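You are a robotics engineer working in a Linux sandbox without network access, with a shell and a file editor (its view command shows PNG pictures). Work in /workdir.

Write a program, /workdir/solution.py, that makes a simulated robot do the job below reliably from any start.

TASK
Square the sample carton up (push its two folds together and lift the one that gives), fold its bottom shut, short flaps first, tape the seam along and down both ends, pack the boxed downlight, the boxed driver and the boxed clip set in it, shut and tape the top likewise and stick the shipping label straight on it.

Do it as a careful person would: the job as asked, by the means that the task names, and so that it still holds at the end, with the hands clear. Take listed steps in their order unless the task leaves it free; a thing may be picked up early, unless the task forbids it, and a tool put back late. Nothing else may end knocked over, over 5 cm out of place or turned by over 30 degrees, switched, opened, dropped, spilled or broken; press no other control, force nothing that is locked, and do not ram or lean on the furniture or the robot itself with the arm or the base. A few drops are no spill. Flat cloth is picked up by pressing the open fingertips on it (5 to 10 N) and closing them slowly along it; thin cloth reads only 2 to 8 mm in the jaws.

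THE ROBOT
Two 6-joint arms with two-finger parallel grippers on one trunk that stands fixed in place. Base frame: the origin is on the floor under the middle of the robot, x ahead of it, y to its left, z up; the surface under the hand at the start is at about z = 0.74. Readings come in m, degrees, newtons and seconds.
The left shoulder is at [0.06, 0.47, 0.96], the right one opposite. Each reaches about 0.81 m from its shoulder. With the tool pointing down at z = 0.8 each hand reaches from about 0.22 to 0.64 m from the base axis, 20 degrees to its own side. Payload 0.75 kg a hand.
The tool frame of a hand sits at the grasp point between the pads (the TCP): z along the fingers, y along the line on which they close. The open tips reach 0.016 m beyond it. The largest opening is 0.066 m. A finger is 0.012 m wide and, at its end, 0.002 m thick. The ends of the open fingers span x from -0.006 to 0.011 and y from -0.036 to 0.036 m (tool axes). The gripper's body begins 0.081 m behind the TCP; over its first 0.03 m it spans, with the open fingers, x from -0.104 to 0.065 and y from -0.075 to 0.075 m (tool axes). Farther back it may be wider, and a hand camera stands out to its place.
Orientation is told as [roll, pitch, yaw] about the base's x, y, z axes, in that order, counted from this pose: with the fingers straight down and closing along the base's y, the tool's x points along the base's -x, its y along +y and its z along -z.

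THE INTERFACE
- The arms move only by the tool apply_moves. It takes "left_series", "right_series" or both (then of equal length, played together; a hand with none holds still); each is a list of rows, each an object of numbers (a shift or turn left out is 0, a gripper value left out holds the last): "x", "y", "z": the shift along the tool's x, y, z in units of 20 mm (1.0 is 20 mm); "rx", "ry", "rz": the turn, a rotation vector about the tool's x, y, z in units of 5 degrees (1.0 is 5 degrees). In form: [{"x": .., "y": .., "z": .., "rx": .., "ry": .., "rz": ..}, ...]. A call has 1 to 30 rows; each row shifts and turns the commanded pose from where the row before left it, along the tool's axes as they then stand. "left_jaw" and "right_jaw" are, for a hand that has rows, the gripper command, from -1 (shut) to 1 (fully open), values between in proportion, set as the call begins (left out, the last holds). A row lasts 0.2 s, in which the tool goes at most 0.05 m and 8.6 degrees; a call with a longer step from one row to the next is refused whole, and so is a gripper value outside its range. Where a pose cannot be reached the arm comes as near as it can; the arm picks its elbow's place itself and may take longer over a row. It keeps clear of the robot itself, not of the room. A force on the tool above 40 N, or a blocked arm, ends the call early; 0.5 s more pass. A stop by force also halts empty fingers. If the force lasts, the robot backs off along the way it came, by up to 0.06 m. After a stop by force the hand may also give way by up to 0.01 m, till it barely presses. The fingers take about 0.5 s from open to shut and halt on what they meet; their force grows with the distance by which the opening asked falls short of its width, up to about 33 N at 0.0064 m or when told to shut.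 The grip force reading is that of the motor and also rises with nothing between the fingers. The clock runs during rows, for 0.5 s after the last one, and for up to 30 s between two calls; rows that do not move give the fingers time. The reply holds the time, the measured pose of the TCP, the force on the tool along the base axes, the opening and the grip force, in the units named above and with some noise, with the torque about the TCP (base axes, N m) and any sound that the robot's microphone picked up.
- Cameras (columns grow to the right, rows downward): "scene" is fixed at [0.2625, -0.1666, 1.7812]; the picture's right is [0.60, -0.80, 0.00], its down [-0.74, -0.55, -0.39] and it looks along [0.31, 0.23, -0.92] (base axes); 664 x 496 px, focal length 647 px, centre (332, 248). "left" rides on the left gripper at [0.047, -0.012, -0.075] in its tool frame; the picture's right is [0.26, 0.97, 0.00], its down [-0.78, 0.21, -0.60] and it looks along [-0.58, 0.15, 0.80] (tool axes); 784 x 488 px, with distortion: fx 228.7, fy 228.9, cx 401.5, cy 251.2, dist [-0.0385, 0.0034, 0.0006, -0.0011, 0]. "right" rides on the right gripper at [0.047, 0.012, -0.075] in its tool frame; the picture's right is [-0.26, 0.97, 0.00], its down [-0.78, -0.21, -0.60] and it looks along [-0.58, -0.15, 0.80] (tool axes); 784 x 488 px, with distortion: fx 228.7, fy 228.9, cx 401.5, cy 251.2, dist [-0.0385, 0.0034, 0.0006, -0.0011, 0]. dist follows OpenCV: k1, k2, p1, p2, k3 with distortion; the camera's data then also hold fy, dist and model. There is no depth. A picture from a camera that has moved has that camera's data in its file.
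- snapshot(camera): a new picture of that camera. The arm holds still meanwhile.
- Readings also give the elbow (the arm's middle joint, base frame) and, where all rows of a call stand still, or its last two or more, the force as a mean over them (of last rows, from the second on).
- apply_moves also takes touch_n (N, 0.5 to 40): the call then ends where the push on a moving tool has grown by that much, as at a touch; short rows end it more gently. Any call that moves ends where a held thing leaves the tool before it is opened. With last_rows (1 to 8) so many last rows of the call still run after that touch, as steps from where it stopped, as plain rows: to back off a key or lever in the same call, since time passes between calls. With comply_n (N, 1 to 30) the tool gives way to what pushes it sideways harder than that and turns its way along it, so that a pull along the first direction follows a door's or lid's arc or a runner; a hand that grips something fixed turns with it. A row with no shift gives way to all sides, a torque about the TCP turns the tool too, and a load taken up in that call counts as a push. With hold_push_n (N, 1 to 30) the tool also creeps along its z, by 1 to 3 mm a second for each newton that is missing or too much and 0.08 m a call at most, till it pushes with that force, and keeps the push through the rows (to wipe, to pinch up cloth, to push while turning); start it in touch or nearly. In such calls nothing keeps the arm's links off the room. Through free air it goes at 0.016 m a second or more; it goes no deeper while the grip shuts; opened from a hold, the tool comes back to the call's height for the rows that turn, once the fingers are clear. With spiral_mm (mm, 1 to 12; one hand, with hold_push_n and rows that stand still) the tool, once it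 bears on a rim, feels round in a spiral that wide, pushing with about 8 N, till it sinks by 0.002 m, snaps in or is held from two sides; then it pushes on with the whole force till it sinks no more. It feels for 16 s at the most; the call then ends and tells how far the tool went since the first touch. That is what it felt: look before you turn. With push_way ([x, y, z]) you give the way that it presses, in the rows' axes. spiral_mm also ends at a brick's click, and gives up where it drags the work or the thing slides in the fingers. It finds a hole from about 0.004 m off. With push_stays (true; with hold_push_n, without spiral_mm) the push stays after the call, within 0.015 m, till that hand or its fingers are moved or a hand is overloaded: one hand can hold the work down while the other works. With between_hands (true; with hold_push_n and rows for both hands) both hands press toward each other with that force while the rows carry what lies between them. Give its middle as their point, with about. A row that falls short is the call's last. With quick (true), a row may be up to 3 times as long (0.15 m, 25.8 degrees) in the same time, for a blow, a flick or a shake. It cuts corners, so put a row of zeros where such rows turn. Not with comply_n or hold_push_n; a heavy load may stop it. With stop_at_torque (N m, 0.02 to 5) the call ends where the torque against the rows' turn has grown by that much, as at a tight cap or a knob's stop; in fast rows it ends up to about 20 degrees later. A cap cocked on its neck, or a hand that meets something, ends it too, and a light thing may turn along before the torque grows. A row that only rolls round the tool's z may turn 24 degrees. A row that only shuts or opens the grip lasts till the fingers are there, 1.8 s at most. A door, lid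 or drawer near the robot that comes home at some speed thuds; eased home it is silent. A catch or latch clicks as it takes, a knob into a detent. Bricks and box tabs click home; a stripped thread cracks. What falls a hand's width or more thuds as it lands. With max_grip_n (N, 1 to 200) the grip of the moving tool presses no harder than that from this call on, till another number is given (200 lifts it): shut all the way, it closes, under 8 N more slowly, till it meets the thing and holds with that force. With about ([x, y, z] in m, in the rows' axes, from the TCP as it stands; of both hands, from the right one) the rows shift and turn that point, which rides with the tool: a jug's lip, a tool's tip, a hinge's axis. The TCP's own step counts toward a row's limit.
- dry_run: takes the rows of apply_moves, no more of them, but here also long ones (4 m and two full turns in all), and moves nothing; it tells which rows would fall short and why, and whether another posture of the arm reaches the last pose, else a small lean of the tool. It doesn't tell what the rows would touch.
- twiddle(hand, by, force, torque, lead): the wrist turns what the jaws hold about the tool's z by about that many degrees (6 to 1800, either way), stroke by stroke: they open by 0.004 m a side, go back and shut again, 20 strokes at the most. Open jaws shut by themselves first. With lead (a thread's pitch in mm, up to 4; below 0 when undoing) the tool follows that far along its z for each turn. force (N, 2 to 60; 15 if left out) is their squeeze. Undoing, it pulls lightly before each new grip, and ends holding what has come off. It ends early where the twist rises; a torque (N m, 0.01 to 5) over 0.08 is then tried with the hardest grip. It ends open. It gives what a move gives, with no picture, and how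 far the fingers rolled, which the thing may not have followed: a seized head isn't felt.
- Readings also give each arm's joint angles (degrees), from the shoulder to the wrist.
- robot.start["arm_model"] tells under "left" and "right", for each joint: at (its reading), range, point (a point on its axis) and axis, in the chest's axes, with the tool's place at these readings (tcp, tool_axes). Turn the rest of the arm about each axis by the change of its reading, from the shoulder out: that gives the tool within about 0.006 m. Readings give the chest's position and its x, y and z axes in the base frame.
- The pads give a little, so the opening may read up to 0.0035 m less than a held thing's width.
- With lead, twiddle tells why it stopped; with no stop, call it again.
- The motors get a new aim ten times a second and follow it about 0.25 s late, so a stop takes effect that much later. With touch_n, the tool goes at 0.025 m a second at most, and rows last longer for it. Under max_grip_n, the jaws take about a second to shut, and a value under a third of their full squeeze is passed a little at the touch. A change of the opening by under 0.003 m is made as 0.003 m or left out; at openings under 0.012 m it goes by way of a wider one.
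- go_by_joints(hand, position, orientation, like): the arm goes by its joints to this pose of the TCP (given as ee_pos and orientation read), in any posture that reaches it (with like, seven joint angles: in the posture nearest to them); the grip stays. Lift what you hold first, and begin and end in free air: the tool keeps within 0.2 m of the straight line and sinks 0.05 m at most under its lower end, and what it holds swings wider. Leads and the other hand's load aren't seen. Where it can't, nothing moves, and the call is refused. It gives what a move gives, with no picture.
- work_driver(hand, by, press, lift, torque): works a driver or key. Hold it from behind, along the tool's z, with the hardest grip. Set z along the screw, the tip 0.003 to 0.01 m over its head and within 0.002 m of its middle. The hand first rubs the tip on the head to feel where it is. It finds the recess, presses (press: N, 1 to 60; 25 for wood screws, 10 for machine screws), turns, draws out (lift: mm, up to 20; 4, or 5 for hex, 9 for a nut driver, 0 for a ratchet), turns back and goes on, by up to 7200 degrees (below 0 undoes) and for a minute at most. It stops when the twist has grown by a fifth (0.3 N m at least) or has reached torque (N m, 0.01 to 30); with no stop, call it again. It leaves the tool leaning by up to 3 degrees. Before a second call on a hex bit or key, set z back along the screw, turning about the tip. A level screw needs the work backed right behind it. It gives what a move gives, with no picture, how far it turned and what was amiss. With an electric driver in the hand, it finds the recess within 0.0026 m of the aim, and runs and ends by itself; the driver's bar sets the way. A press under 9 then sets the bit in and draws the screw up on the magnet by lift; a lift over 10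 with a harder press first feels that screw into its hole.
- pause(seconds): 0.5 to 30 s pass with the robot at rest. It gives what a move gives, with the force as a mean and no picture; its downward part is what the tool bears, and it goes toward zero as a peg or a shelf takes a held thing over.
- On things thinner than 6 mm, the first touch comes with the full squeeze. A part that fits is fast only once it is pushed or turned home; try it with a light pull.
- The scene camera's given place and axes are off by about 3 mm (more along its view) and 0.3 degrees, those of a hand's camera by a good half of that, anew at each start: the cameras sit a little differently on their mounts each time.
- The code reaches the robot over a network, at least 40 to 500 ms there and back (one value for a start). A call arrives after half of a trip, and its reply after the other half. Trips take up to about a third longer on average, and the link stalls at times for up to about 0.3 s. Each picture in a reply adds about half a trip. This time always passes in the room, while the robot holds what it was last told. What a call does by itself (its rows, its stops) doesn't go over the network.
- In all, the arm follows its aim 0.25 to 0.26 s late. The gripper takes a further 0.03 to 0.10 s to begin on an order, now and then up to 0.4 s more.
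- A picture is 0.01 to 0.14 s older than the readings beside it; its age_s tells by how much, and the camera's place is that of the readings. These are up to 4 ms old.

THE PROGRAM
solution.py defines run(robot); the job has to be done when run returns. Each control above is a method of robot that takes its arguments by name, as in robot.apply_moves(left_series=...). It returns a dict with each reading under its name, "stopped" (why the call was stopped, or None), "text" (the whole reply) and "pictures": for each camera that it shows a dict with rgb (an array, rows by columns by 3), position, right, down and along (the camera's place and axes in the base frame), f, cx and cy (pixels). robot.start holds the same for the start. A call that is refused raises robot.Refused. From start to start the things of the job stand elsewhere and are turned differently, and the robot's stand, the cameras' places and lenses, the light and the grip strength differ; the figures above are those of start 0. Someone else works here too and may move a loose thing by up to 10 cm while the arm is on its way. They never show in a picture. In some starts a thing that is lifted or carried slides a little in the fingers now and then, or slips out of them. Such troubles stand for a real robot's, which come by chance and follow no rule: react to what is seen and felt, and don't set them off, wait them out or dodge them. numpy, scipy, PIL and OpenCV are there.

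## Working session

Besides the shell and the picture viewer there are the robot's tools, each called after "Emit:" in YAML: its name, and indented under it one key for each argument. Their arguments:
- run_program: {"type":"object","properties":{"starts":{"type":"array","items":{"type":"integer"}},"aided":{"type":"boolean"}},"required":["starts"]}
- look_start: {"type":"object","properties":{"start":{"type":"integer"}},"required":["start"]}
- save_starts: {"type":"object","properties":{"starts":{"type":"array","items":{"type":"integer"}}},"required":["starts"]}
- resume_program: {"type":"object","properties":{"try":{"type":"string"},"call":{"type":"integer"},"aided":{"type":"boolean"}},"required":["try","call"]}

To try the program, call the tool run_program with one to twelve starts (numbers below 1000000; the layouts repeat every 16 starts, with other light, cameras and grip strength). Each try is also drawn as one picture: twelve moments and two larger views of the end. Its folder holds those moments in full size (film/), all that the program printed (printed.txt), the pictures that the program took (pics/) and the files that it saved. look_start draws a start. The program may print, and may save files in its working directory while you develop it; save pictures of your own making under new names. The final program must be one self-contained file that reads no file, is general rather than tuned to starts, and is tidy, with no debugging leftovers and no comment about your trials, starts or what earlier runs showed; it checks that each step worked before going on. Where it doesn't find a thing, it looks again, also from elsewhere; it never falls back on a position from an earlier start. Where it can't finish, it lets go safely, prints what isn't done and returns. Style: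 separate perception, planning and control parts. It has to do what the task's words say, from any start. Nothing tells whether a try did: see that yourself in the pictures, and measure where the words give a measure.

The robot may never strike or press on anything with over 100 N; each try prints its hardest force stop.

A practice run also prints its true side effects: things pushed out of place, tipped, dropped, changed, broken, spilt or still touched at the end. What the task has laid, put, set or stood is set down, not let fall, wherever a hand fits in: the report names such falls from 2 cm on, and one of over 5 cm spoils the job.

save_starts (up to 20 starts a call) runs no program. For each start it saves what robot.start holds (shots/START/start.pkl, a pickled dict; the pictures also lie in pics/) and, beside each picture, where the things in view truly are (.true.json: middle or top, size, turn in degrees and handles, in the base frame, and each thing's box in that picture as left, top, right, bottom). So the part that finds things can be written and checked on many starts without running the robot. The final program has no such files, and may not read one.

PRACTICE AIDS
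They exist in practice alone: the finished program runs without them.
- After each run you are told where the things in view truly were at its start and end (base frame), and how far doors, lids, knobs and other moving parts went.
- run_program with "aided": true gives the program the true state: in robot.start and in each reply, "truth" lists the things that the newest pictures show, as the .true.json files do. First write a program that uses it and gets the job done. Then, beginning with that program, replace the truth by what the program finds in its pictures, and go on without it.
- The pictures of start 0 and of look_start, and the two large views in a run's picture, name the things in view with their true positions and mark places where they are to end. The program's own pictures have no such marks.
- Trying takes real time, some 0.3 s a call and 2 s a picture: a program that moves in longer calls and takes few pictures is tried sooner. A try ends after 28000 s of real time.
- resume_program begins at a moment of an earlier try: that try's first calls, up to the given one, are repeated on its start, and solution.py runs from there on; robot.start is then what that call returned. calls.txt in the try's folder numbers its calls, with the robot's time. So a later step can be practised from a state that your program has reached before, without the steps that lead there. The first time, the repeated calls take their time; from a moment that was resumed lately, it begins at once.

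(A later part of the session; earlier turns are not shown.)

```bash
cd /workdir; cat dev/src/60_job.py
```

```text
# ======================================================================================
# The job
# ======================================================================================

def columns(pairs):
    """Pairs of frames as the paths of the two hands."""
    return dict(zip(HANDS, map(list, zip(*pairs))))


def placed(frame, pairs):
    return columns([(frame @ left, frame @ right) for left, right in pairs])


def place_of(frame):
    return np.r_[frame.origin[:2], frame.yaw]


class Job:
    """The steps of the job, and what is known of the things. A step may be begun anew after a trouble."""

    def __init__(self, robot):
        self.rig = Rig(robot)
        self.left, self.right = self.rig.left, self.rig.right
        self.scene = self.work = self.carton = None
        self.expected = []
        self.box_grip = self.gun_home = self.gun_lift = self.hang = self.label_grip = None

    def steps(self):
        return [("finding the things", self.learn_arms),
                ("making room", self.make_room),
                ("squaring the carton up", self.square_up),
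                ("standing it up", self.stand_up),
                ("folding the bottom's short flaps", self.fold_short_flaps),
                ("shutting and taping the bottom", self.seal),
                ("turning the carton over", self.turn_over),
                *[("packing the " + name, partial(self.pack, name)) for name in BOX_SIZES],
                ("folding the top's short flaps", self.fold_short_flaps),
                ("shutting and taping the top", self.seal),
                ("laying the label on", self.lay_label),
                ("pressing the label on", self.press_label),
                ("putting the tape gun back", self.return_gun)]

    # ---- troubles

    def persist(self, step, hands=HANDS, tries=3):
        """Does a step. After a trouble it lets go with these hands, looks at the carton, and begins anew."""
        for tried in range(1, tries + 1):
            try:
                if tried > 1 and self.scene:
                    self.see_carton()
                return step()
            except Exception as trouble:
                DEV.trouble(self)  #dev
                print("Trouble:", trouble)
                for hand in hands[::-1]:
                    self.let_go(hand)
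                if tried == tries:
                    raise

    def let_go(self, hand):
        """Puts back what a hand still holds, opens it, backs it off and parks it."""
        rig, arm = self.rig, self.rig.arms[hand]
        with suppress(Trouble):
            if arm.load == "tape gun" and arm.opening > 0.012:
                self.put_gun_back()
            elif arm.load in BOX_SIZES and arm.opening > 0.02:
                rig.move(**{hand: [arm.aim.shifted(Z * max(0.0, TABLE + 0.26 - arm.aim.origin[2]))]}, speed=0.08)
                self.set_down(hand, self.scene.boxes[arm.load], above=0.2)
        arm.unload()
        if not arm.parked:
            with suppress(Trouble):
                rig.grip(hand, min(WIDEST, arm.opening + 0.015))
                rig.move(**{hand: [arm.aim.pushing().shifted(0.01 * Z - 0.04 * arm.aim.axes[:, 2])]}, speed=0.05)
            with suppress(Trouble):
                self.park(hand)

    # ---- getting about

    def park(self, *hands):
        """Takes the hands up and out to their own sides."""
        for arm in (self.rig.arms[hand] for hand in hands if not self.rig.arms[hand].parked):
            home = self.rig.calibration.true_tcp(arm.hand, PARKED) @ arm.tool
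            raised = arm.aim.pushing().shifted(Z * max(0.0, 1.06 - arm.aim.origin[2]))
            aside = raised.shifted((home.origin - raised.origin) * [0.5, 0.7, 0])
            paths = ([raised, home], [home]) if arm.planned[4] > 0 else ()
            for path in (*paths, [raised, aside], [aside], [raised]):
                if arm.can_hurry(path):
                    self.rig.move(**{arm.hand: path}, speed=FAST)
                    break
            self.rig.swing(arm.hand, PARKED)

    def approach(self, hand, path, opening=None):
        """Takes a hand to the first frame of a path, high in free air, in a posture that suits all of it."""
        arm, jaws = self.rig.arms[hand], None if opening is None else {hand: opening}
        top = max(arm.aim.origin[2], path[0].origin[2])
        way = [frame.pushing().shifted(Z * (top - frame.origin[2])) for frame in (arm.aim, path[0])]
        if not arm.can_hurry(way + path[:1], path):
            self.park(hand)
            way = [path[0]]
            if not arm.can_hurry(path[:1], path):
                self.rig.swing(hand, arm.posture_for(path))
        self.rig.move(**{hand: way + path[:1]}, speed=FAST, jaws=jaws)

    # ---- looking

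    def tour(self, hand, poses):
        """The views of a parked hand from those of the poses that it reaches."""
        views = []
        for pose in poses:
            if self.rig.arms[hand].can_hurry([pose]):
                self.rig.move(**{hand: [pose]}, speed=FAST, jaws={hand: WIDEST})
                views.append(self.rig.look(hand))
        self.park(hand)
        return views

    def search(self, what, find, near, views=None):
        """What find() makes of the views. Where that is nothing, the parked hands look again from elsewhere."""
        views = views or self.rig.look_around()
        found = find(views)
        for hand in sorted(HANDS, key=lambda hand: -SIDE[hand] * near[1]):
            if found is None and self.rig.arms[hand].parked:
                DEV.log("ELSEWHERE", what, hand, getattr(DEV, "fits", ""))  #dev
                views += self.tour(hand, lookouts(hand, near))
                found = find(views)
        if found is None:
            raise Trouble(f"the {what} is not to be seen")
        return found

    def see_flat_carton(self):
        find = partial(find_flat_carton, near=place_of(self.carton.frame), screen=self.scene.obstacles())
        place = self.search("flat carton", find, self.carton.frame.origin)
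        self.carton = flat_carton(*place)
        DEV.carton(self, "flat")  #dev
        return place

    def see_carton(self, views=None):
        """Looks whether the carton has become as expected or is as it was, and how it stands."""
        guesses = self.expected + [self.carton]
        DEV.guessed(self, guesses)  #dev
        find = partial(find_carton, guesses=guesses, screen=self.scene.obstacles())
        self.carton, self.expected = self.search("carton", find, guesses[0].frame.origin, views), []
        DEV.carton(self, "seen " + DEV.fits)  #dev

    def see_box(self, name, views=None):
        def find(views):
            return (find_box(views, name, place_of(known.frame), known.floor, screen)
                    or find_box(views, name, screen=screen))

        known, screen = self.scene.boxes[name], self.scene.obstacles(but=name) + self.carton.solids()
        box = self.search(name, find, known.frame.origin, views)
        box.frame = box.frame.turned(turn(Z, 180 * (box.frame.axes[:, 0] @ known.frame.axes[:, 0] < 0)))
        self.scene.boxes[name] = box
        DEV.things("est %s %.0f" % ((box.frame.origin * 1000).round(), box.frame.yaw), name)  #dev
        return box

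    def see_gun(self, views=None):
        def find(views):
            return find_gun(views, place_of(self.scene.gun), screen) or find_gun(views, screen=screen)

        screen = self.scene.obstacles(but="gun") + self.carton.solids()
        self.scene.gun = self.search("tape gun", find, self.scene.gun.origin, views)
        DEV.things("est %s %.0f" % ((self.scene.gun.origin * 1000).round(), self.scene.gun.yaw), "gun")  #dev
        return self.scene.gun

    def see_hang(self, pry=0.0):
        """How the gun hangs in the hand now; it is thought to be turned so much farther than it was."""
        arm, guess = self.right, self.hang + np.r_[ZERO, pry * Z]
        fit = fit_held_gun(self.rig.look("right"), self.rig.look("scene"), arm.tcp @ GUN_GRIP.inverse(), guess)
        DEV.log("   pressed" if pry else "   in hand", fit.numbers * [1e3, 1e3, 1e3, 1, 1, 1], fit.matched, fit.expected)  #dev
        if arm.opening < 0.012:
            raise Trouble("the tape gun is not in the hand")
        return fit.numbers if fit.share > 0.33 else guess

    def see_held_gun(self):
        """Looks how the gun hangs in the hand, and makes its roller the tool."""
        self.hang = self.see_hang()
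        self.right.tool = gun_as_tool(self.hang)

    def see_seam(self):
        """Sees to it that the flaps stay shut by themselves, and gives the parts of the seam that are bare."""
        views = self.rig.look_around()
        self.see_carton(views)
        self.check_shut()
        for hand, end in (("right", FAR_END), ("left", NEAR_END)):
            views += self.tour(hand, plan_end_views(self.carton, end))
        return bare_parts(views, self.carton)

    def see_label(self, near, views=None):
        find = partial(find_laid_label, near=near, screen=self.carton.solids())
        label = self.search("label", find, near.origin, views)
        DEV.things("est %s %.1f" % ((label.origin * 1000).round(), label.yaw), "shipping")  #dev
        return label

    def learn_arms(self):
        """Finds out where the hands truly are from many views of the flat carton, and finds the things."""
        rig = self.rig
        views = [rig.look("scene")]
        for hand in HANDS:
            rig.swing(hand, PARKED)
        views += rig.look_around()
        rig.calibration.learn_tints(views)
        place = guess_flat_carton([rig.calibration.correct(view) for view in views])
        for hand in HANDS:
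            views += self.tour(hand, calibration_tour(hand, np.r_[place[:2], TABLE]))
        place, shares = calibrate(rig.calibration, views, place)
        DEV.log("cal", place * [1000, 1000, 1], (np.array(shares) * 100).astype(int), *[rig.calibration.of_arm(h)[0] for h in HANDS])  #dev
        if sorted(shares)[3] < 0.55:
            raise Trouble("the views of the carton do not agree")
        self.carton = flat_carton(*place)
        DEV.carton(self, "flat")  #dev
        left, right = (np.array([0.45, y, TABLE]) for y in (0.25, -0.35))
        self.scene = Scene(*find_table(views), self.search("label", find_label, right, views),
                           self.search("tape gun", find_gun, right, views),
                           {name: self.search(name, partial(find_box, name=name), left, views) for name in BOX_SIZES})
        DEV.log("table", self.scene.front, self.scene.left, self.scene.leaflet.origin * 1000)  #dev

    # ---- making room

    def make_room(self):
        """Sets the boxes aside and slides the flat carton to where both arms can open it."""
        views = self.rig.look_around()
        for name in BOX_SIZES:
            self.see_box(name, views)
        self.work = choose_work_place(self.scene)
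        start, goal = self.see_flat_carton(), choose_flat_place(self.scene, self.work)
        zone = work_zone(self.scene, [start, (start + goal) / 2, goal])
        astray = [name for name, box in self.scene.boxes.items()
                  if zone.distance(box.solids().skin()).min() < 0 or not is_handy(self.scene, name, box)]
        while astray:
            moved = next((name for name in astray if self.set_aside(name, zone)), None)
            if moved:
                astray.remove(moved)
            elif not any(self.hand_over(name) or self.draw_in(name) for name in astray):
                raise Trouble(f"the {astray[0]} cannot be set aside")
        self.park("left")
        start = self.see_flat_carton()
        if norm((start - goal) / [0.012, 0.015, 5]) > 1:
            self.slide_flat_carton(start, goal)
            if norm((self.see_flat_carton() - goal) / [0.025, 0.03, 10]) > 1:
                raise Trouble("the flat carton has not slid to its place")

    def set_aside(self, name, zone):
        """Sets a box outside the zone with the left hand, if that can be done."""
        obstacles = self.scene.obstacles(but=name)
        if not self.carton.lies:
            obstacles = obstacles + self.carton.solids()
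        plan = plan_transfer("left", self.scene.boxes[name], storage_places(self.scene, name, zone), obstacles)
        if plan:
            self.transfer("left", name, *plan)
        return plan is not None

    def hand_over(self, name):
        """Has the right hand lay a box on the flat carton for the left one, if that can be done."""
        box, (x, y, _) = self.scene.boxes[name], self.carton.ground.at([-0.02, 0.0, 0.0])
        spots = [lying_box(box.size, x, y, box.frame.yaw + turned, TABLE + 0.011) for turned in (0, 30, -30, 60, -60)]
        plan = plan_transfer("right", box, spots, self.scene.obstacles(but=name)) if box.floor < TABLE + 0.005 else None
        if plan:
            self.park("left")
            self.transfer("right", name, *plan)
            self.park("right")
        return plan is not None

    def draw_in(self, name):
        """Draws a far box nearer with a fingertip on its top, if that can be done."""
        rig, box = self.rig, self.scene.boxes[name]
        plan = plan_drawing_in(box, self.scene.obstacles(but=name))
        if plan:
            tips, pull = plan
            self.approach("left", [hover_over(tips).pushing(), tips], WIDEST)
            if norm(self.see_box(name, rig.look_around("left")).frame.origin - box.frame.origin) > 0.01:
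                raise Trouble(f"the {name} has been moved")
            rig.move(left=[tips.shifted(0.008 * Z).pushing()], settle=True)
            tips = tips.shifted(-Z * rig.press(-Z, left=tips)["left"])
            rig.move(left=[tips.shifted(pull)], speed=0.03)
            DEV.hands(self, "drawn")  #dev
            rig.move(left=[hover_over(tips.shifted(pull)).pushing()])
            self.scene.boxes[name] = Box(box.frame.shifted(pull), box.size)
            if norm(self.see_box(name, rig.look_around("left")).frame.origin - box.frame.origin) < 0.01:
                raise Trouble(f"the {name} does not come nearer")
        return plan is not None

    def transfer(self, hand, name, grip, spot):
        self.pick_box(hand, name, grip)
        self.set_down(hand, spot)
        if norm(self.see_box(name, self.rig.look_around(hand)).frame.origin - spot.frame.origin) > 0.025:
            raise Trouble(f"the {name} does not lie where it was set")

    def pick_box(self, hand, name, grip):
        rig, arm, known = self.rig, self.rig.arms[hand], self.scene.boxes[name]
        self.approach(hand, [hover_over(known.frame @ grip), known.frame @ grip], WIDEST)
        box = self.see_box(name, rig.look_around(hand))
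        if norm(known.frame.offset_to(box.frame) / ([0.012] * 3 + [10] * 3)) > 1:
            raise Trouble(f"the {name} has been moved")
        tips = box.frame @ grip
        rig.move(**{hand: [hover_over(tips), tips.shifted(-0.035 * tips.axes[:, 2])]}, settle=True)
        rig.move(**{hand: [tips]}, speed=0.06, settle=True)
        rig.grip(hand, 0.0)
< truncated lines 300-527 >
...   """Shuts the long flaps and tapes them, and tapes again what is then seen to be bare."""
        if min(self.carton.upper[LONG]) < SHUT:
            self.fold_long_flaps()
            DEV.here(self, "tape")  #dev
        bare = self.see_seam() if self.left.parked else SEAM_PARTS
        for _ in range(3):
            if bare:
                self.tape_seam(bare)
                bare = self.see_seam()
                DEV.here(self, "again %s" % bare) if bare else None  #dev
        if bare:
            print("Not done: some of a seam is still bare")

    def plan_gun_lift(self):
        def spare(lift):
            path = lift.taking()
            return max((self.right.spare(path, joints) for joints in self.right.postures(path[0])[1:]), default=0.0)

        lifts = (GunLift(self.scene.gun, *lean, sweep) for lean in GUN_LEANS for sweep in GUN_SWEEPS)
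        lift = first_good(lifts, spare, 6.0)
        DEV.log("   lift", lift.lean, lift.pitch, lift.sweep, spare(lift))  #dev
        if spare(lift) < 1 or self.scene.gun.axes[2, 2] < 0:
            raise OutOfReach("the tape gun lies so that it cannot be taken")
        return lift

    def take_gun(self):
        """Takes the gun by its handle, with the wrist flipped."""
        rig, arm, known = self.rig, self.right, self.see_gun()
        rig.swing("right", arm.postures(self.plan_gun_lift().grip(0.13))[1])
        rig.grip("right", WIDEST)
        if norm(self.see_gun(rig.look_around("right")).origin - known.origin) > 0.015:
            raise Trouble("the tape gun has been moved")
        lift = self.gun_lift = self.plan_gun_lift()
        rig.move(right=[lift.grip(0.13), lift.grip(0.06)], settle=True, jaws={"right": GUN_OPENING})
        rig.move(right=[lift.grip()] * 3, speed=0.06)
        DEV.hands(self, "at gun")  #dev
        rig.grip("right", 0.0)
        self.gun_home, self.hang, arm.tool = self.gun_home or lift.gun, lift.hang, gun_as_tool(lift.hang, 90)
        arm.load, arm.weight, arm.weight_centre = "tape gun", GUN_WEIGHT, GUN_GRIP.local(GUN_BALANCE)
        rig.move(right=lift.rollers(), speed=0.1)
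        self.see_held_gun()

    def return_gun(self):
        """Sees to it that the gun lies where it was taken from."""
        def is_home():
            return norm(self.gun_home.offset_to(self.see_gun()) / ([0.035] * 3 + [22] * 3)) < 1

        if not self.right.load:
            if is_home():
                return
            self.take_gun()
        self.put_gun_back()
        self.park("right")
        if not is_home():
            raise Trouble("the tape gun does not lie in its place")

    def put_gun_back(self):
        rig, arm, lift = self.rig, self.right, replace(self.gun_lift, gun=self.gun_home)
        away = [self.carton.frame @ roller for roller in plan_leaving_seam()]
        ahead = self.carton.frame.local(arm.aim.origin)
        if ahead[1] < 0.1:
            rise = arm.aim.pushing().shifted(Z * max(0.0, LID + 0.04 - ahead[2]))
            rig.move(right=[rise] + away[1 if ahead[0] > 0 else 2:])
        self.see_held_gun()
        DEV.gun(self, "back")  #dev
        arm.tool = FINGERTIP
        ways = (replace(lift, sweep=sweep, lean=lift.lean + more).laying(self.hang) for more in (0, 4) for sweep in GUN_SWEEPS)
        path = first_good(ways, arm.spare, 4.0)
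        DEV.log("   lay", arm.spare(path))  #dev
        rig.move(right=path[:2], settle=True)
        rig.move(right=path[2:], speed=0.06)
        self.scene.gun = lift.gun
        arm.unload()
        rig.move(right=[arm.aim] * 2)
        rig.grip("right", GUN_OPENING)
        rig.move(right=[arm.aim.shifted(0.13 * Z).turned(turn(lift.gun.axes[:, 0], 6) @ turn(lift.gun.axes[:, 1], -6))])

    def press_on_wall(self, frame, end, z):
        """Sets the roller on an end wall, and pries till the tape is heard or the gun is felt to bear hard."""
        rig, arm = self.rig, self.right
        rig.move(right=[frame @ on_wall(end, z, gap=0.008)], speed=0.05, settle=True)
        DEV.gun(self, "ready")  #dev
        rig.heard.clear()
        free = arm.torque
        rig.move(right=[frame @ on_wall(end, z, 0, 4.5)], speed=0.04)
        for pry in range(9, 22, 3):
            rig.move(right=[frame @ on_wall(end, z, pry, 4.5)] * 2, speed=0.03)
            if rig.times_heard("rip") or abs((arm.torque - free) @ arm.tcp.axes[:, 2]) > 0.85:
                break
        DEV.gun(self, "z %.0f pry %d rips %d" % (z * 1000, pry, rig.times_heard("rip")), ())  #dev
        return pry

    def tape_wall(self, end):
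        """Presses the roller on an end wall, anew if it is seen to wander off, and runs it along that wall."""
        rig, (first, *run) = self.rig, WALL_RUNS[end]
        for tried, drift in enumerate(WALL_DRIFTS[end], 1):
            self.see_held_gun()
            frame, stops = self.carton.frame @ Frame(-drift * Y), [first]
            pry = self.press_on_wall(frame, end, first)
            roller = self.right.tcp @ gun_as_tool(self.see_hang(-0.75 * end * pry))
            _, aside, height = self.carton.frame.local(roller.origin) - LID * Z
            DEV.gun(self, "seen %.0f %.0f" % (aside * 1000, height * 1000), ())  #dev
            if height < 0 and (abs(aside) < 0.011 or tried == 3):
                stops = [z + np.clip(first - height, -0.008, 0.008) for z in run]
                for z in stops:
                    rig.move(right=[frame @ on_wall(end, z, max(pry, 15), 4.5)] * 3, speed=0.025)
                    DEV.gun(self, "run %.0f rips %d" % (z * 1000, rig.times_heard("rip")))  #dev
            rig.move(right=[frame @ on_wall(end, stops[-1], 5, gap=0.01)], speed=0.05)
            if len(stops) > 1:
                return

    def land_on_top(self):
        """Presses the roller on the seam close to its far end, and gives the carton's frame as it is felt."""
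        rig, frame = self.rig, self.carton.frame
        for inside in (0.016, 0.028):
            rig.move(right=[frame @ on_top(-END - 0.018, gap=0.012, slope=95), frame @ on_top(inside - END, gap=0.012)], speed=0.08)
            self.see_held_gun()
            rig.move(right=[frame @ on_top(inside - END, gap=0.008)], speed=0.05, settle=True)
            lower = rig.press(-Z, right=frame @ on_top(inside - END, 9))["right"]
            DEV.gun(self, "on top %.0f" % (lower * 1000))  #dev
            if lower < 0.012:
                return frame.shifted(-lower * Z)
        raise Trouble("the roller slips off the carton's edge")

    def tape_top(self):
        """Runs the roller along the seam. The left hand gives way to it once the tape holds the flaps."""
        rig, arm, frame = self.rig, self.right, self.carton.frame
        rig.heard.clear()  #dev
        seam = self.land_on_top()
        rig.move(right=[seam @ on_top(-0.04, 9)], speed=0.03)
        DEV.gun(self, "third rips %d" % rig.times_heard("rip"))  #dev
        rig.move(left=[frame @ holding_seam(0).shifted([0.01, 0, 0.02]), frame @ holding_aside(up=0.02)], settle=True)
        rig.press(-Z, left=frame @ holding_aside(8))
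        rig.move(right=[seam @ on_top(END - 0.04, 9)], speed=0.03)
        height = arm.aim.origin[2]
        self.see_held_gun()
        seam = seam.shifted(Z * (arm.aim.origin[2] - height))
        rig.move(right=[seam @ on_top(END - 0.002, 9)], speed=0.03)
        DEV.gun(self, "end rips %d" % rig.times_heard("rip"))  #dev
        rig.move(right=[frame @ on_top(END - 0.002, gap=0.01)], speed=0.05)

    def hold_seam(self):
        frame = self.carton.frame
        way = [frame @ holding_seam(0).shifted(up * Z) for up in (0.09, 0.015)]
        self.approach("left", way + [frame @ holding_aside()], WIDEST)
        self.rig.move(left=way[1:], settle=True)
        self.rig.press(-Z, left=frame @ holding_seam(13))

    def tape_seam(self, parts):
        """Runs the gun up the far end, along the top and down the near end, but past ends that are not named."""
        rig = self.rig
        if self.left.parked:
            self.hold_seam()
        try:
            self.persist(self.take_gun, ("right",))
        finally:
            self.expected = [self.carton.with_flaps(90, 90, *long) for long in ((90, 90), (45, 90), (90, 45), (45, 45))]
        frame = self.carton.frame
        rig.move(right=[frame @ on_wall(FAR_END, 0.03, gap=0.04)])
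        if FAR_END in parts:
            rig.move(right=[frame @ on_wall(FAR_END, -0.04, gap=0.015)])
            self.tape_wall(FAR_END)
        self.tape_top()
        if NEAR_END in parts:
            rig.move(left=[self.left.aim.pushing(-18 * Z)], speed=0.03)
            rig.move(right=[frame @ on_wall(NEAR_END, z, gap=gap) for z, gap in ((0.018, 0.0), (0.0, 0.01))], speed=0.08)
            self.tape_wall(NEAR_END)
        rig.move(right=[frame @ plan_leaving_seam()[0]], speed=0.08)
        rig.move(left=[frame @ holding_aside(up=up) for up in (0.0, 0.06)])
        self.park("left")
        self.persist(self.return_gun, ("right",))

    # ---- packing

    def pack(self, name):
        """Packs a box, unless it has slipped into the carton already, and sees that it is in there."""
        if seen_inside(self.rig.look_around(), self.carton, name) < 0.3:
            self.place_carton(choose_packing_place(self.scene), 180)
            self.put_in(name, *self.plan_putting_in(name))
            inside = seen_inside(self.rig.look_around("left"), self.carton, name)
            DEV.things("inside %.2f" % inside, "boxed")  #dev
            self.park("left")
            if inside < 0.3:
                raise Trouble(f"the {name} is not to be seen in the carton")
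        del self.scene.boxes[name]

    def plan_putting_in(self, name):
        """The grip on a box and its turn in the carton. A box that does not lie handy is first set so."""
        for _ in range(3):
            plan = plan_packing(self.see_box(name), name, self.carton, self.scene.obstacles(but=name) + self.carton.solids())
            if plan:
                return plan
            zone = Solids([block([-0.17, -0.15, -0.1], [0.17, 0.15, 0.1])]).placed(self.carton.frame)
            if not (self.set_aside(name, zone) or self.draw_in(name)):
                break
            self.park("left")
        raise OutOfReach(f"the {name} cannot be taken so that it goes into the carton")

    def put_in(self, name, grip, turned):
        rig = self.rig
        self.pick_box("left", name, grip)
        rig.move(left=[over_carton(self.left.aim)])
        self.see_carton()
        size = self.scene.boxes[name].size
        way_in = plan_way_in(self.carton, berth(self.carton, name, size, turned) @ grip)
        rig.move(left=carrying("left", self.left.aim, way_in[0], size, grip))
        rig.move(left=way_in[1:2], speed=0.06, settle=True)
        rig.move(left=way_in[2:], speed=0.04)
        DEV.peek(self, "in", name)  #dev
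        rig.grip("left", size[1] + 0.007)
        self.left.unload()
        rig.move(left=way_in[2:3], speed=0.05)
        if name == "downlight":
            shove = plan_shoving(self.carton, way_in[-1])
            rig.move(left=shove[:1], speed=0.05)
            rig.move(left=shove[1:], speed=0.04, jaws={"left": 0.0})
            way_in = plan_way_in(self.carton, shove[-1])
        rig.move(left=way_in[1::-1], speed=0.08)

    # ---- the label

    def take_label(self):
        """Peels the label off its feeder, and makes the hinge of its pinched third the tool."""
        rig, arm = self.rig, self.right
        grip = self.label_grip = plan_label_grip(arm, self.scene, self.carton)
        lay = [frame @ grip.tips for frame in grip.laying(self.carton.frame @ LABEL_PLACE)]
        self.approach("right", grip.taking(self.scene.label) + grip.peeling(self.scene.label) + lay, LABEL_OPENING)
        known, self.scene.label = self.scene.label, self.see_label(self.scene.label, rig.look_around("right"))
        if norm(self.scene.label.origin - known.origin) > 0.015:
            raise Trouble("the label has been moved")
        take = grip.taking(self.scene.label)
        rig.move(right=take[:3], speed=0.1, settle=True)
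        rig.move(right=take[3:], speed=0.04, settle=True)
        DEV.peek(self, "at label", "shipping")  #dev
        rig.grip("right", 0.0)
        rig.move(right=grip.peeling(self.scene.label), speed=0.04)
        arm.tool = FINGERTIP @ grip.tips.inverse()

    def lay_label(self):
        """Lays the label along the carton's top, beside the seam. The left hand holds it there while the right one leaves."""
        rig, arm = self.rig, self.right
        self.take_label()
        self.see_carton()
        grip, place = self.label_grip, self.carton.frame @ LABEL_PLACE
        lay = grip.laying(place)
        rig.move(right=lay[:2], speed=0.1, settle=True)
        find = partial(fit_held_label, held=arm.pose, droops=LABEL_DROOPS, screen=self.carton.solids())
        arm.tool = arm.tcp.inverse() @ self.search("label in the hand", find, place.origin)
        DEV.things("held, goal %s %.1f" % ((place.origin * 1000).round(), place.yaw), "shipping")  #dev
        rig.move(right=lay[1:2], speed=0.04, settle=True)
        rig.move(right=lay[2:], speed=0.02)
        arm.unload()
        self.dab(place, [(THIRD, 0.0), (0.01, 0.0), (0.028, 0.0)])
        rig.grip("right", 0.012)
        leave = grip.leaving(arm.aim)
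        rig.move(right=leave[:2], speed=0.02)
        DEV.peek(self, "out", "shipping")  #dev
        rig.move(right=leave[2:])
        self.park("right")

    def press_label(self):
        self.dab(self.carton.frame @ LABEL_PLACE, [(x * THIRD, y) for y in (0.0, 0.024, -0.024) for x in (0, -1.1, 1.1)])
        self.rig.move(left=[self.left.aim.pushing().shifted(0.07 * Z)])
        self.park("left")
        self.see_carton()
        label = self.see_label(self.carton.frame @ LABEL_PLACE)
        if abs(wrap(label.yaw - self.carton.frame.yaw, 180)) > 8:
            raise Trouble("the label lies askew")

    def dab(self, label, spots):
        """Presses the left fingertips on one spot of the label after another, and stays on the last."""
        rig = self.rig
        if self.left.parked:
            self.approach("left", [dabbing(label, *spots[0], up=0.08), dabbing(label, THIRD), dabbing(label, -THIRD)], 0.0)
        else:
            rig.move(left=[self.left.aim.pushing().shifted(0.012 * Z)], speed=0.04)
        rig.move(left=[dabbing(label, *spots[0], up=0.012)], settle=True)
        label = label.shifted(-Z * rig.press(-Z, left=dabbing(label, *spots[0], 8))["left"])
        path = [self.left.aim]
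        for spot in spots[1:]:
            path += [path[-1].pushing().shifted(0.01 * Z), dabbing(label, *spot, up=0.01)] + [dabbing(label, *spot, 8)] * 3
        rig.move(left=path[1:], speed=0.04)


def run(robot):
    job = Job(robot)
    steps = job.steps()
    for done, (_, step) in enumerate(steps):
        try:
            job.persist(step)
        except Exception:
            print("Not done:", "; ".join(words for words, _ in steps[done:]))
            return
    print("The carton is packed, taped and labelled.")
```

```bash
cd /workdir; sed -n 298,530p dev/src/60_job.py
```

```text
        rig.move(**{hand: [tips]}, speed=0.06, settle=True)
        rig.grip(hand, 0.0)
        DEV.hands(self, "at " + name)  #dev
        arm.load, self.box_grip = name, aligned(grip)
        rig.move(**{hand: [hover_over(tips)]})
        DEV.hands(self, "has " + name)  #dev
        if abs(arm.opening - box.size[1]) > 0.006:
            raise Trouble(f"the {name} is not in the hand")

    def set_down(self, hand, spot, above=0.0):
        """Carries the box that a hand holds to a spot, and sets it down there."""
        rig, arm, tips = self.rig, self.rig.arms[hand], spot.frame @ self.box_grip
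        way = carrying(hand, arm.aim, hover_over(tips).shifted(above * Z), spot.size, self.box_grip)
        rig.move(**{hand: way + [tips.shifted(0.015 * Z)]}, settle=True)
        rig.move(**{hand: [tips.shifted(0.001 * Z)]}, speed=0.04)
        rig.grip(hand, WIDEST)
        self.scene.boxes[arm.load] = spot
        arm.unload()
        rig.move(**{hand: [hover_over(tips)]})

    def slide_flat_carton(self, start, goal):
        """Presses on the flat carton near its folds and slides it."""
        course = [pressing_flat(place, 0, 8) for place in [start] + plan_slide(self.scene, start, goal)]
        above = [pressing_flat(start, 0.08, 0), pressing_flat(start, 0.01, 0)]
        for hand, path in columns(above + course).items():
            self.approach(hand, path, 0.0)
        self.rig.move(**columns(above[1:]), settle=True)
        lower = self.rig.press(-Z, **dict(zip(HANDS, course[0])))
        self.rig.move(**{hand: [tips.shifted(-lower[hand] * Z) for tips in path]
                         for hand, path in columns(course[1:]).items()}, speed=0.04)
        DEV.hands(self, "slid %s" % lower)  #dev
        self.rig.move(**columns([pressing_flat(goal, 0.005, 0), pressing_flat(goal, 0.08, 0)]), speed=0.06)
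        self.carton = flat_carton(*goal)
        self.park(*HANDS)

    # ---- squaring the carton up and turning it

    def square_up(self):
        """Opens the flat carton, and bends it past square for a while so that it springs back to square."""
        for _ in range(4):
            if self.carton.corner > 82:
                return
            if self.carton.corner < 16:
                self.lift_fold()
            else:
                self.overbend()
            self.park(*HANDS)
            self.see_carton()
        raise Trouble("the carton does not stay square")

    def expect_lying(self, ground, *corners):
        self.expected = [lying_carton(*ground.origin[:2], ground.yaw + 90, corner) for corner in corners]

    def lift_fold(self):
        """Pushes the two folds together, lifts the one that gives, and lets it down to where it then rests."""
        rig = self.rig
        near, lift, lower = (placed(self.carton.ground, part) for part in plan_opening())
        for hand in HANDS:
            self.approach(hand, near[hand] + lift[hand], 0.0)
        self.expect_lying(self.carton.ground, 30, 55)
        rig.move(**{hand: near[hand][1:2] for hand in HANDS}, settle=True)
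        rig.move(**{hand: near[hand][2:] for hand in HANDS}, speed=0.04, settle=True)
        rig.move(**lift, speed=0.025)
        DEV.peek(self, "arc")  #dev
        rig.wait(15)
        rig.move(**lower, speed=0.06)

    def overbend(self):
        def slid(far):
            return self.carton.ground @ Frame(-far * Y)

        rig = self.rig
        slide = first_good(np.arange(0, 0.3, 0.02), lambda far: self.right.best_spare(
            [slid(far - 0.015) @ tips for tips in plan_overbend()[0]]), 8.0)
        DEV.log("   slide", slide)  #dev
        near, lift = (placed(self.carton.ground, part) for part in plan_straddling(self.carton.corner, slide))
        for hand, opening in zip(HANDS, (0.0, STRADDLE - 0.004)):
            self.approach(hand, near[hand] + lift[hand], opening)
        self.expect_lying(slid(slide), 90, 65, 40)
        rig.move(**near, settle=True)
        rig.move(**lift, speed=0.035)
        DEV.peek(self, "square")  #dev
        ground = slid(slide - (self.left.pose.origin - self.left.aim.origin) @ self.carton.ground.axes[:, 1])
        ground = ground.shifted(-Z * (rig.press(-Z, right=ground @ astride_fold(88, 0, (3.5, -14)))["right"] + 0.001))
        rig.move(left=[ground @ at_fold(0.2, 0.04, -43), ground @ at_fold(0.3, 0.28, -30)])
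        there, back = ([ground @ frame for frame in part] for part in plan_overbend())
        rig.move(right=there, speed=0.03, jaws={"right": STRADDLE})
        DEV.peek(self, "over")  #dev
        rig.wait(45)
        rig.move(right=back, speed=0.06, jaws={"right": STRADDLE + 0.004})

    def tumble(self, plan, goal):
        rig, paths = self.rig, {hand: plan.paths(hand) for hand in HANDS}
        for hand, opening in zip(HANDS, (WIDEST, 0.0)):
            self.approach(hand, sum(paths[hand], []), opening)
        self.expected = [goal]
        for stage, speed in enumerate((0.15, 0.02, 0.06, 0.06)):
            rig.move(**{hand: paths[hand][stage] for hand in HANDS}, speed=speed, settle=stage == 0)
            DEV.peek(self, "tumble %d" % stage) if stage == 2 else None  #dev
        self.park(*HANDS)
        self.see_carton()

    def stand_up(self):
        """Stands the carton on its top flaps."""
        if self.carton.lies:
            self.tumble(plan_standing_up(self.carton, self.work), upright_carton(*self.work, 90))
        if self.carton.lies:
            raise Trouble("the carton has not stood up")

    def turn_over(self):
        goal = upright_carton(*choose_packing_place(self.scene), 180, closed_below=True)
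        if not self.carton.closed_below:
            self.tumble(plan_flip(self.carton, goal), goal)
        if not self.carton.closed_below:
            raise Trouble("the carton has not turned over")

    def place_carton(self, place, yaw):
        """Pinches a long flap and draws the upright carton over the table, unless it already stands there."""
        rig = self.rig
        for _ in range(3):
            start = self.carton.frame
            goal = standing(*place, start.origin[2], yaw)
            if norm(start.offset_to(goal) / ([0.02] * 3 + [7] * 3)) < 1:
                return
            path = first_good((plan_drag(start, goal, *pinch) for pinch in PINCHES), self.right.best_spare, 8.0)
            self.approach("right", path, 0.04)
            rig.move(right=path[1:2], speed=0.08, settle=True)
            self.expected = [replace(self.carton, frame=start.blend(goal, share)) for share in (1, 0.5)]
            rig.grip("right", 0.0)
            rig.move(right=path[1:-1], speed=0.04)
            rig.grip("right", 0.04)
            rig.move(right=path[-1:])
            self.park("right")
            self.see_carton()
        raise Trouble("the carton cannot be drawn to its place")

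    # ---- the flaps

    def fold_short_flaps(self):
        """Folds the short flaps well past shut and keeps them so for a while, that they stay down."""
        rig, (most, rest) = self.rig, (126, 75) if self.carton.closed_below else (156, 99)
        if min(self.carton.upper[SHORT]) > 60:
            return
        self.place_carton(self.work, 90)
        near, fold, away = ({hand: [self.carton.frame @ tips for tips in plan_short_flap(hand, most)[k]]
                             for hand in HANDS} for k in range(3))
        for hand in HANDS:
            self.approach(hand, near[hand] + fold[hand], 0.0)
        rig.move(**near, settle=True)
        self.expected = [self.carton.with_flaps(*short, 0, 0) for short in ((rest, rest), (rest, 20), (20, rest))]
        rig.move(**fold, speed=0.04)
        DEV.peek(self, "shorts")  #dev
        rig.wait(50)
        rig.move(**away, speed=0.08)
        self.park(*HANDS)
        self.see_carton()
        if min(self.carton.upper[SHORT]) < 60:
            raise Trouble("a short flap does not stay down")

    def bend_far_flap(self):
        """The left hand pinches its long flap and bends it so far that it stays half folded.

        Short flaps that stand up would bar it, so the right hand holds those down till it is over them.
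        """
        rig, frame, barred = self.rig, self.carton.frame, min(self.carton.upper[SHORT]) < 93
        wedge = [frame @ wedging(z) for z in (0.12, 0.04, -0.032)]
        near = [frame @ pinching_far_flap(0, 0.07).shifted(up * Z) for up in (0.04, 0.0)]
        bend = [frame @ pinching_far_flap(angle) for angle in (0, 10, 20, 30, 42, 53, 64, 75)]
        self.approach("left", near + bend, 0.04)
        rig.move(left=near[1:], settle=True)
        if barred:
            self.approach("right", wedge, WIDEST)
            rig.move(right=wedge[1:2], settle=True)
            rig.move(right=wedge[2:], speed=0.03)
            DEV.peek(self, "wedged")  #dev
        rig.move(left=bend[:1], speed=0.06, settle=True)
        rig.grip("left", 0.0)
        self.expected = [self.carton.with_flaps(*np.maximum(self.carton.upper[SHORT], 87), 0, 38)]
        rig.move(left=bend[:5], speed=0.03)
        if barred:
            rig.grip("right", 0.03)
            rig.move(right=wedge[1::-1] + [wedge[0].shifted(0.12 * frame.axes[:, 1])], speed=0.08)
        rig.move(left=bend[5:], speed=0.03)
        DEV.peek(self, "onward")  #dev
        rig.wait(40)
        rig.move(left=bend[:3:-1], speed=0.04)
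        rig.grip("left", 0.03)
        rig.move(left=[frame @ pinching_far_flap(42, 0.07)], speed=0.06)
        self.park(*HANDS)
        self.see_carton()
        if self.carton.upper[3] < 25:
            raise Trouble("the long flap does not stay bent")

    def come_to_flap(self, hand, near, fold):
        near = [self.carton.frame @ tips for tips in near]
        self.approach(hand, near + fold, WIDEST if hand == "left" else 0.0)
        self.rig.move(**{hand: near}, settle=True)

    def fold_long_flaps(self):
        """Folds both long flaps shut, and leaves the left hand holding them."""
        rig = self.rig
        if self.carton.upper[2] < 15:
            self.place_carton(self.work, SEAM)
        if self.carton.upper[3] < 25:
            self.bend_far_flap()
        frame, (first, pairs) = self.carton.frame, plan_long_flaps()
        first, fold = [frame @ tips for tips in first], placed(frame, pairs)
        self.come_to_flap("left", way_to_flap(on_far_flap, 25), first + fold["left"])
        self.expected = [self.carton.with_flaps(90, 90, *long) for long in ((90, 90), (40, 90), (90, 45), (45, 45))]
        rig.move(left=first + fold["left"][:1], speed=0.03)
        DEV.peek(self, "first")  #dev
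        self.come_to_flap("right", way_to_flap(on_near_flap), fold["right"])
        rig.move(**fold, speed=0.03)
        DEV.peek(self, "longs")  #dev
        rig.press(-Z, left=frame @ holding_seam(13))
        rig.move(right=[self.right.aim.pushing().shifted(frame.axes @ [-0.03, 0.09, 0.09])])
        self.park("right")
        self.see_carton()
        DEV.hands(self, "held")  #dev
        self.check_shut()

    def check_shut(self):
        if min(self.carton.upper[LONG]) < SHUT:
            self.expected = [self.carton.with_flaps(90, 90, 45, 45)]
            raise Trouble("the long flaps are not shut")

    # ---- taping

    def seal(self):
        """Shuts the long flaps and tapes them, and tapes again what is then seen to be bare."""
        if min(self.carton.upper[LONG]) < SHUT:
            self.fold_long_flaps()
            DEV.here(self, "tape")  #dev
```

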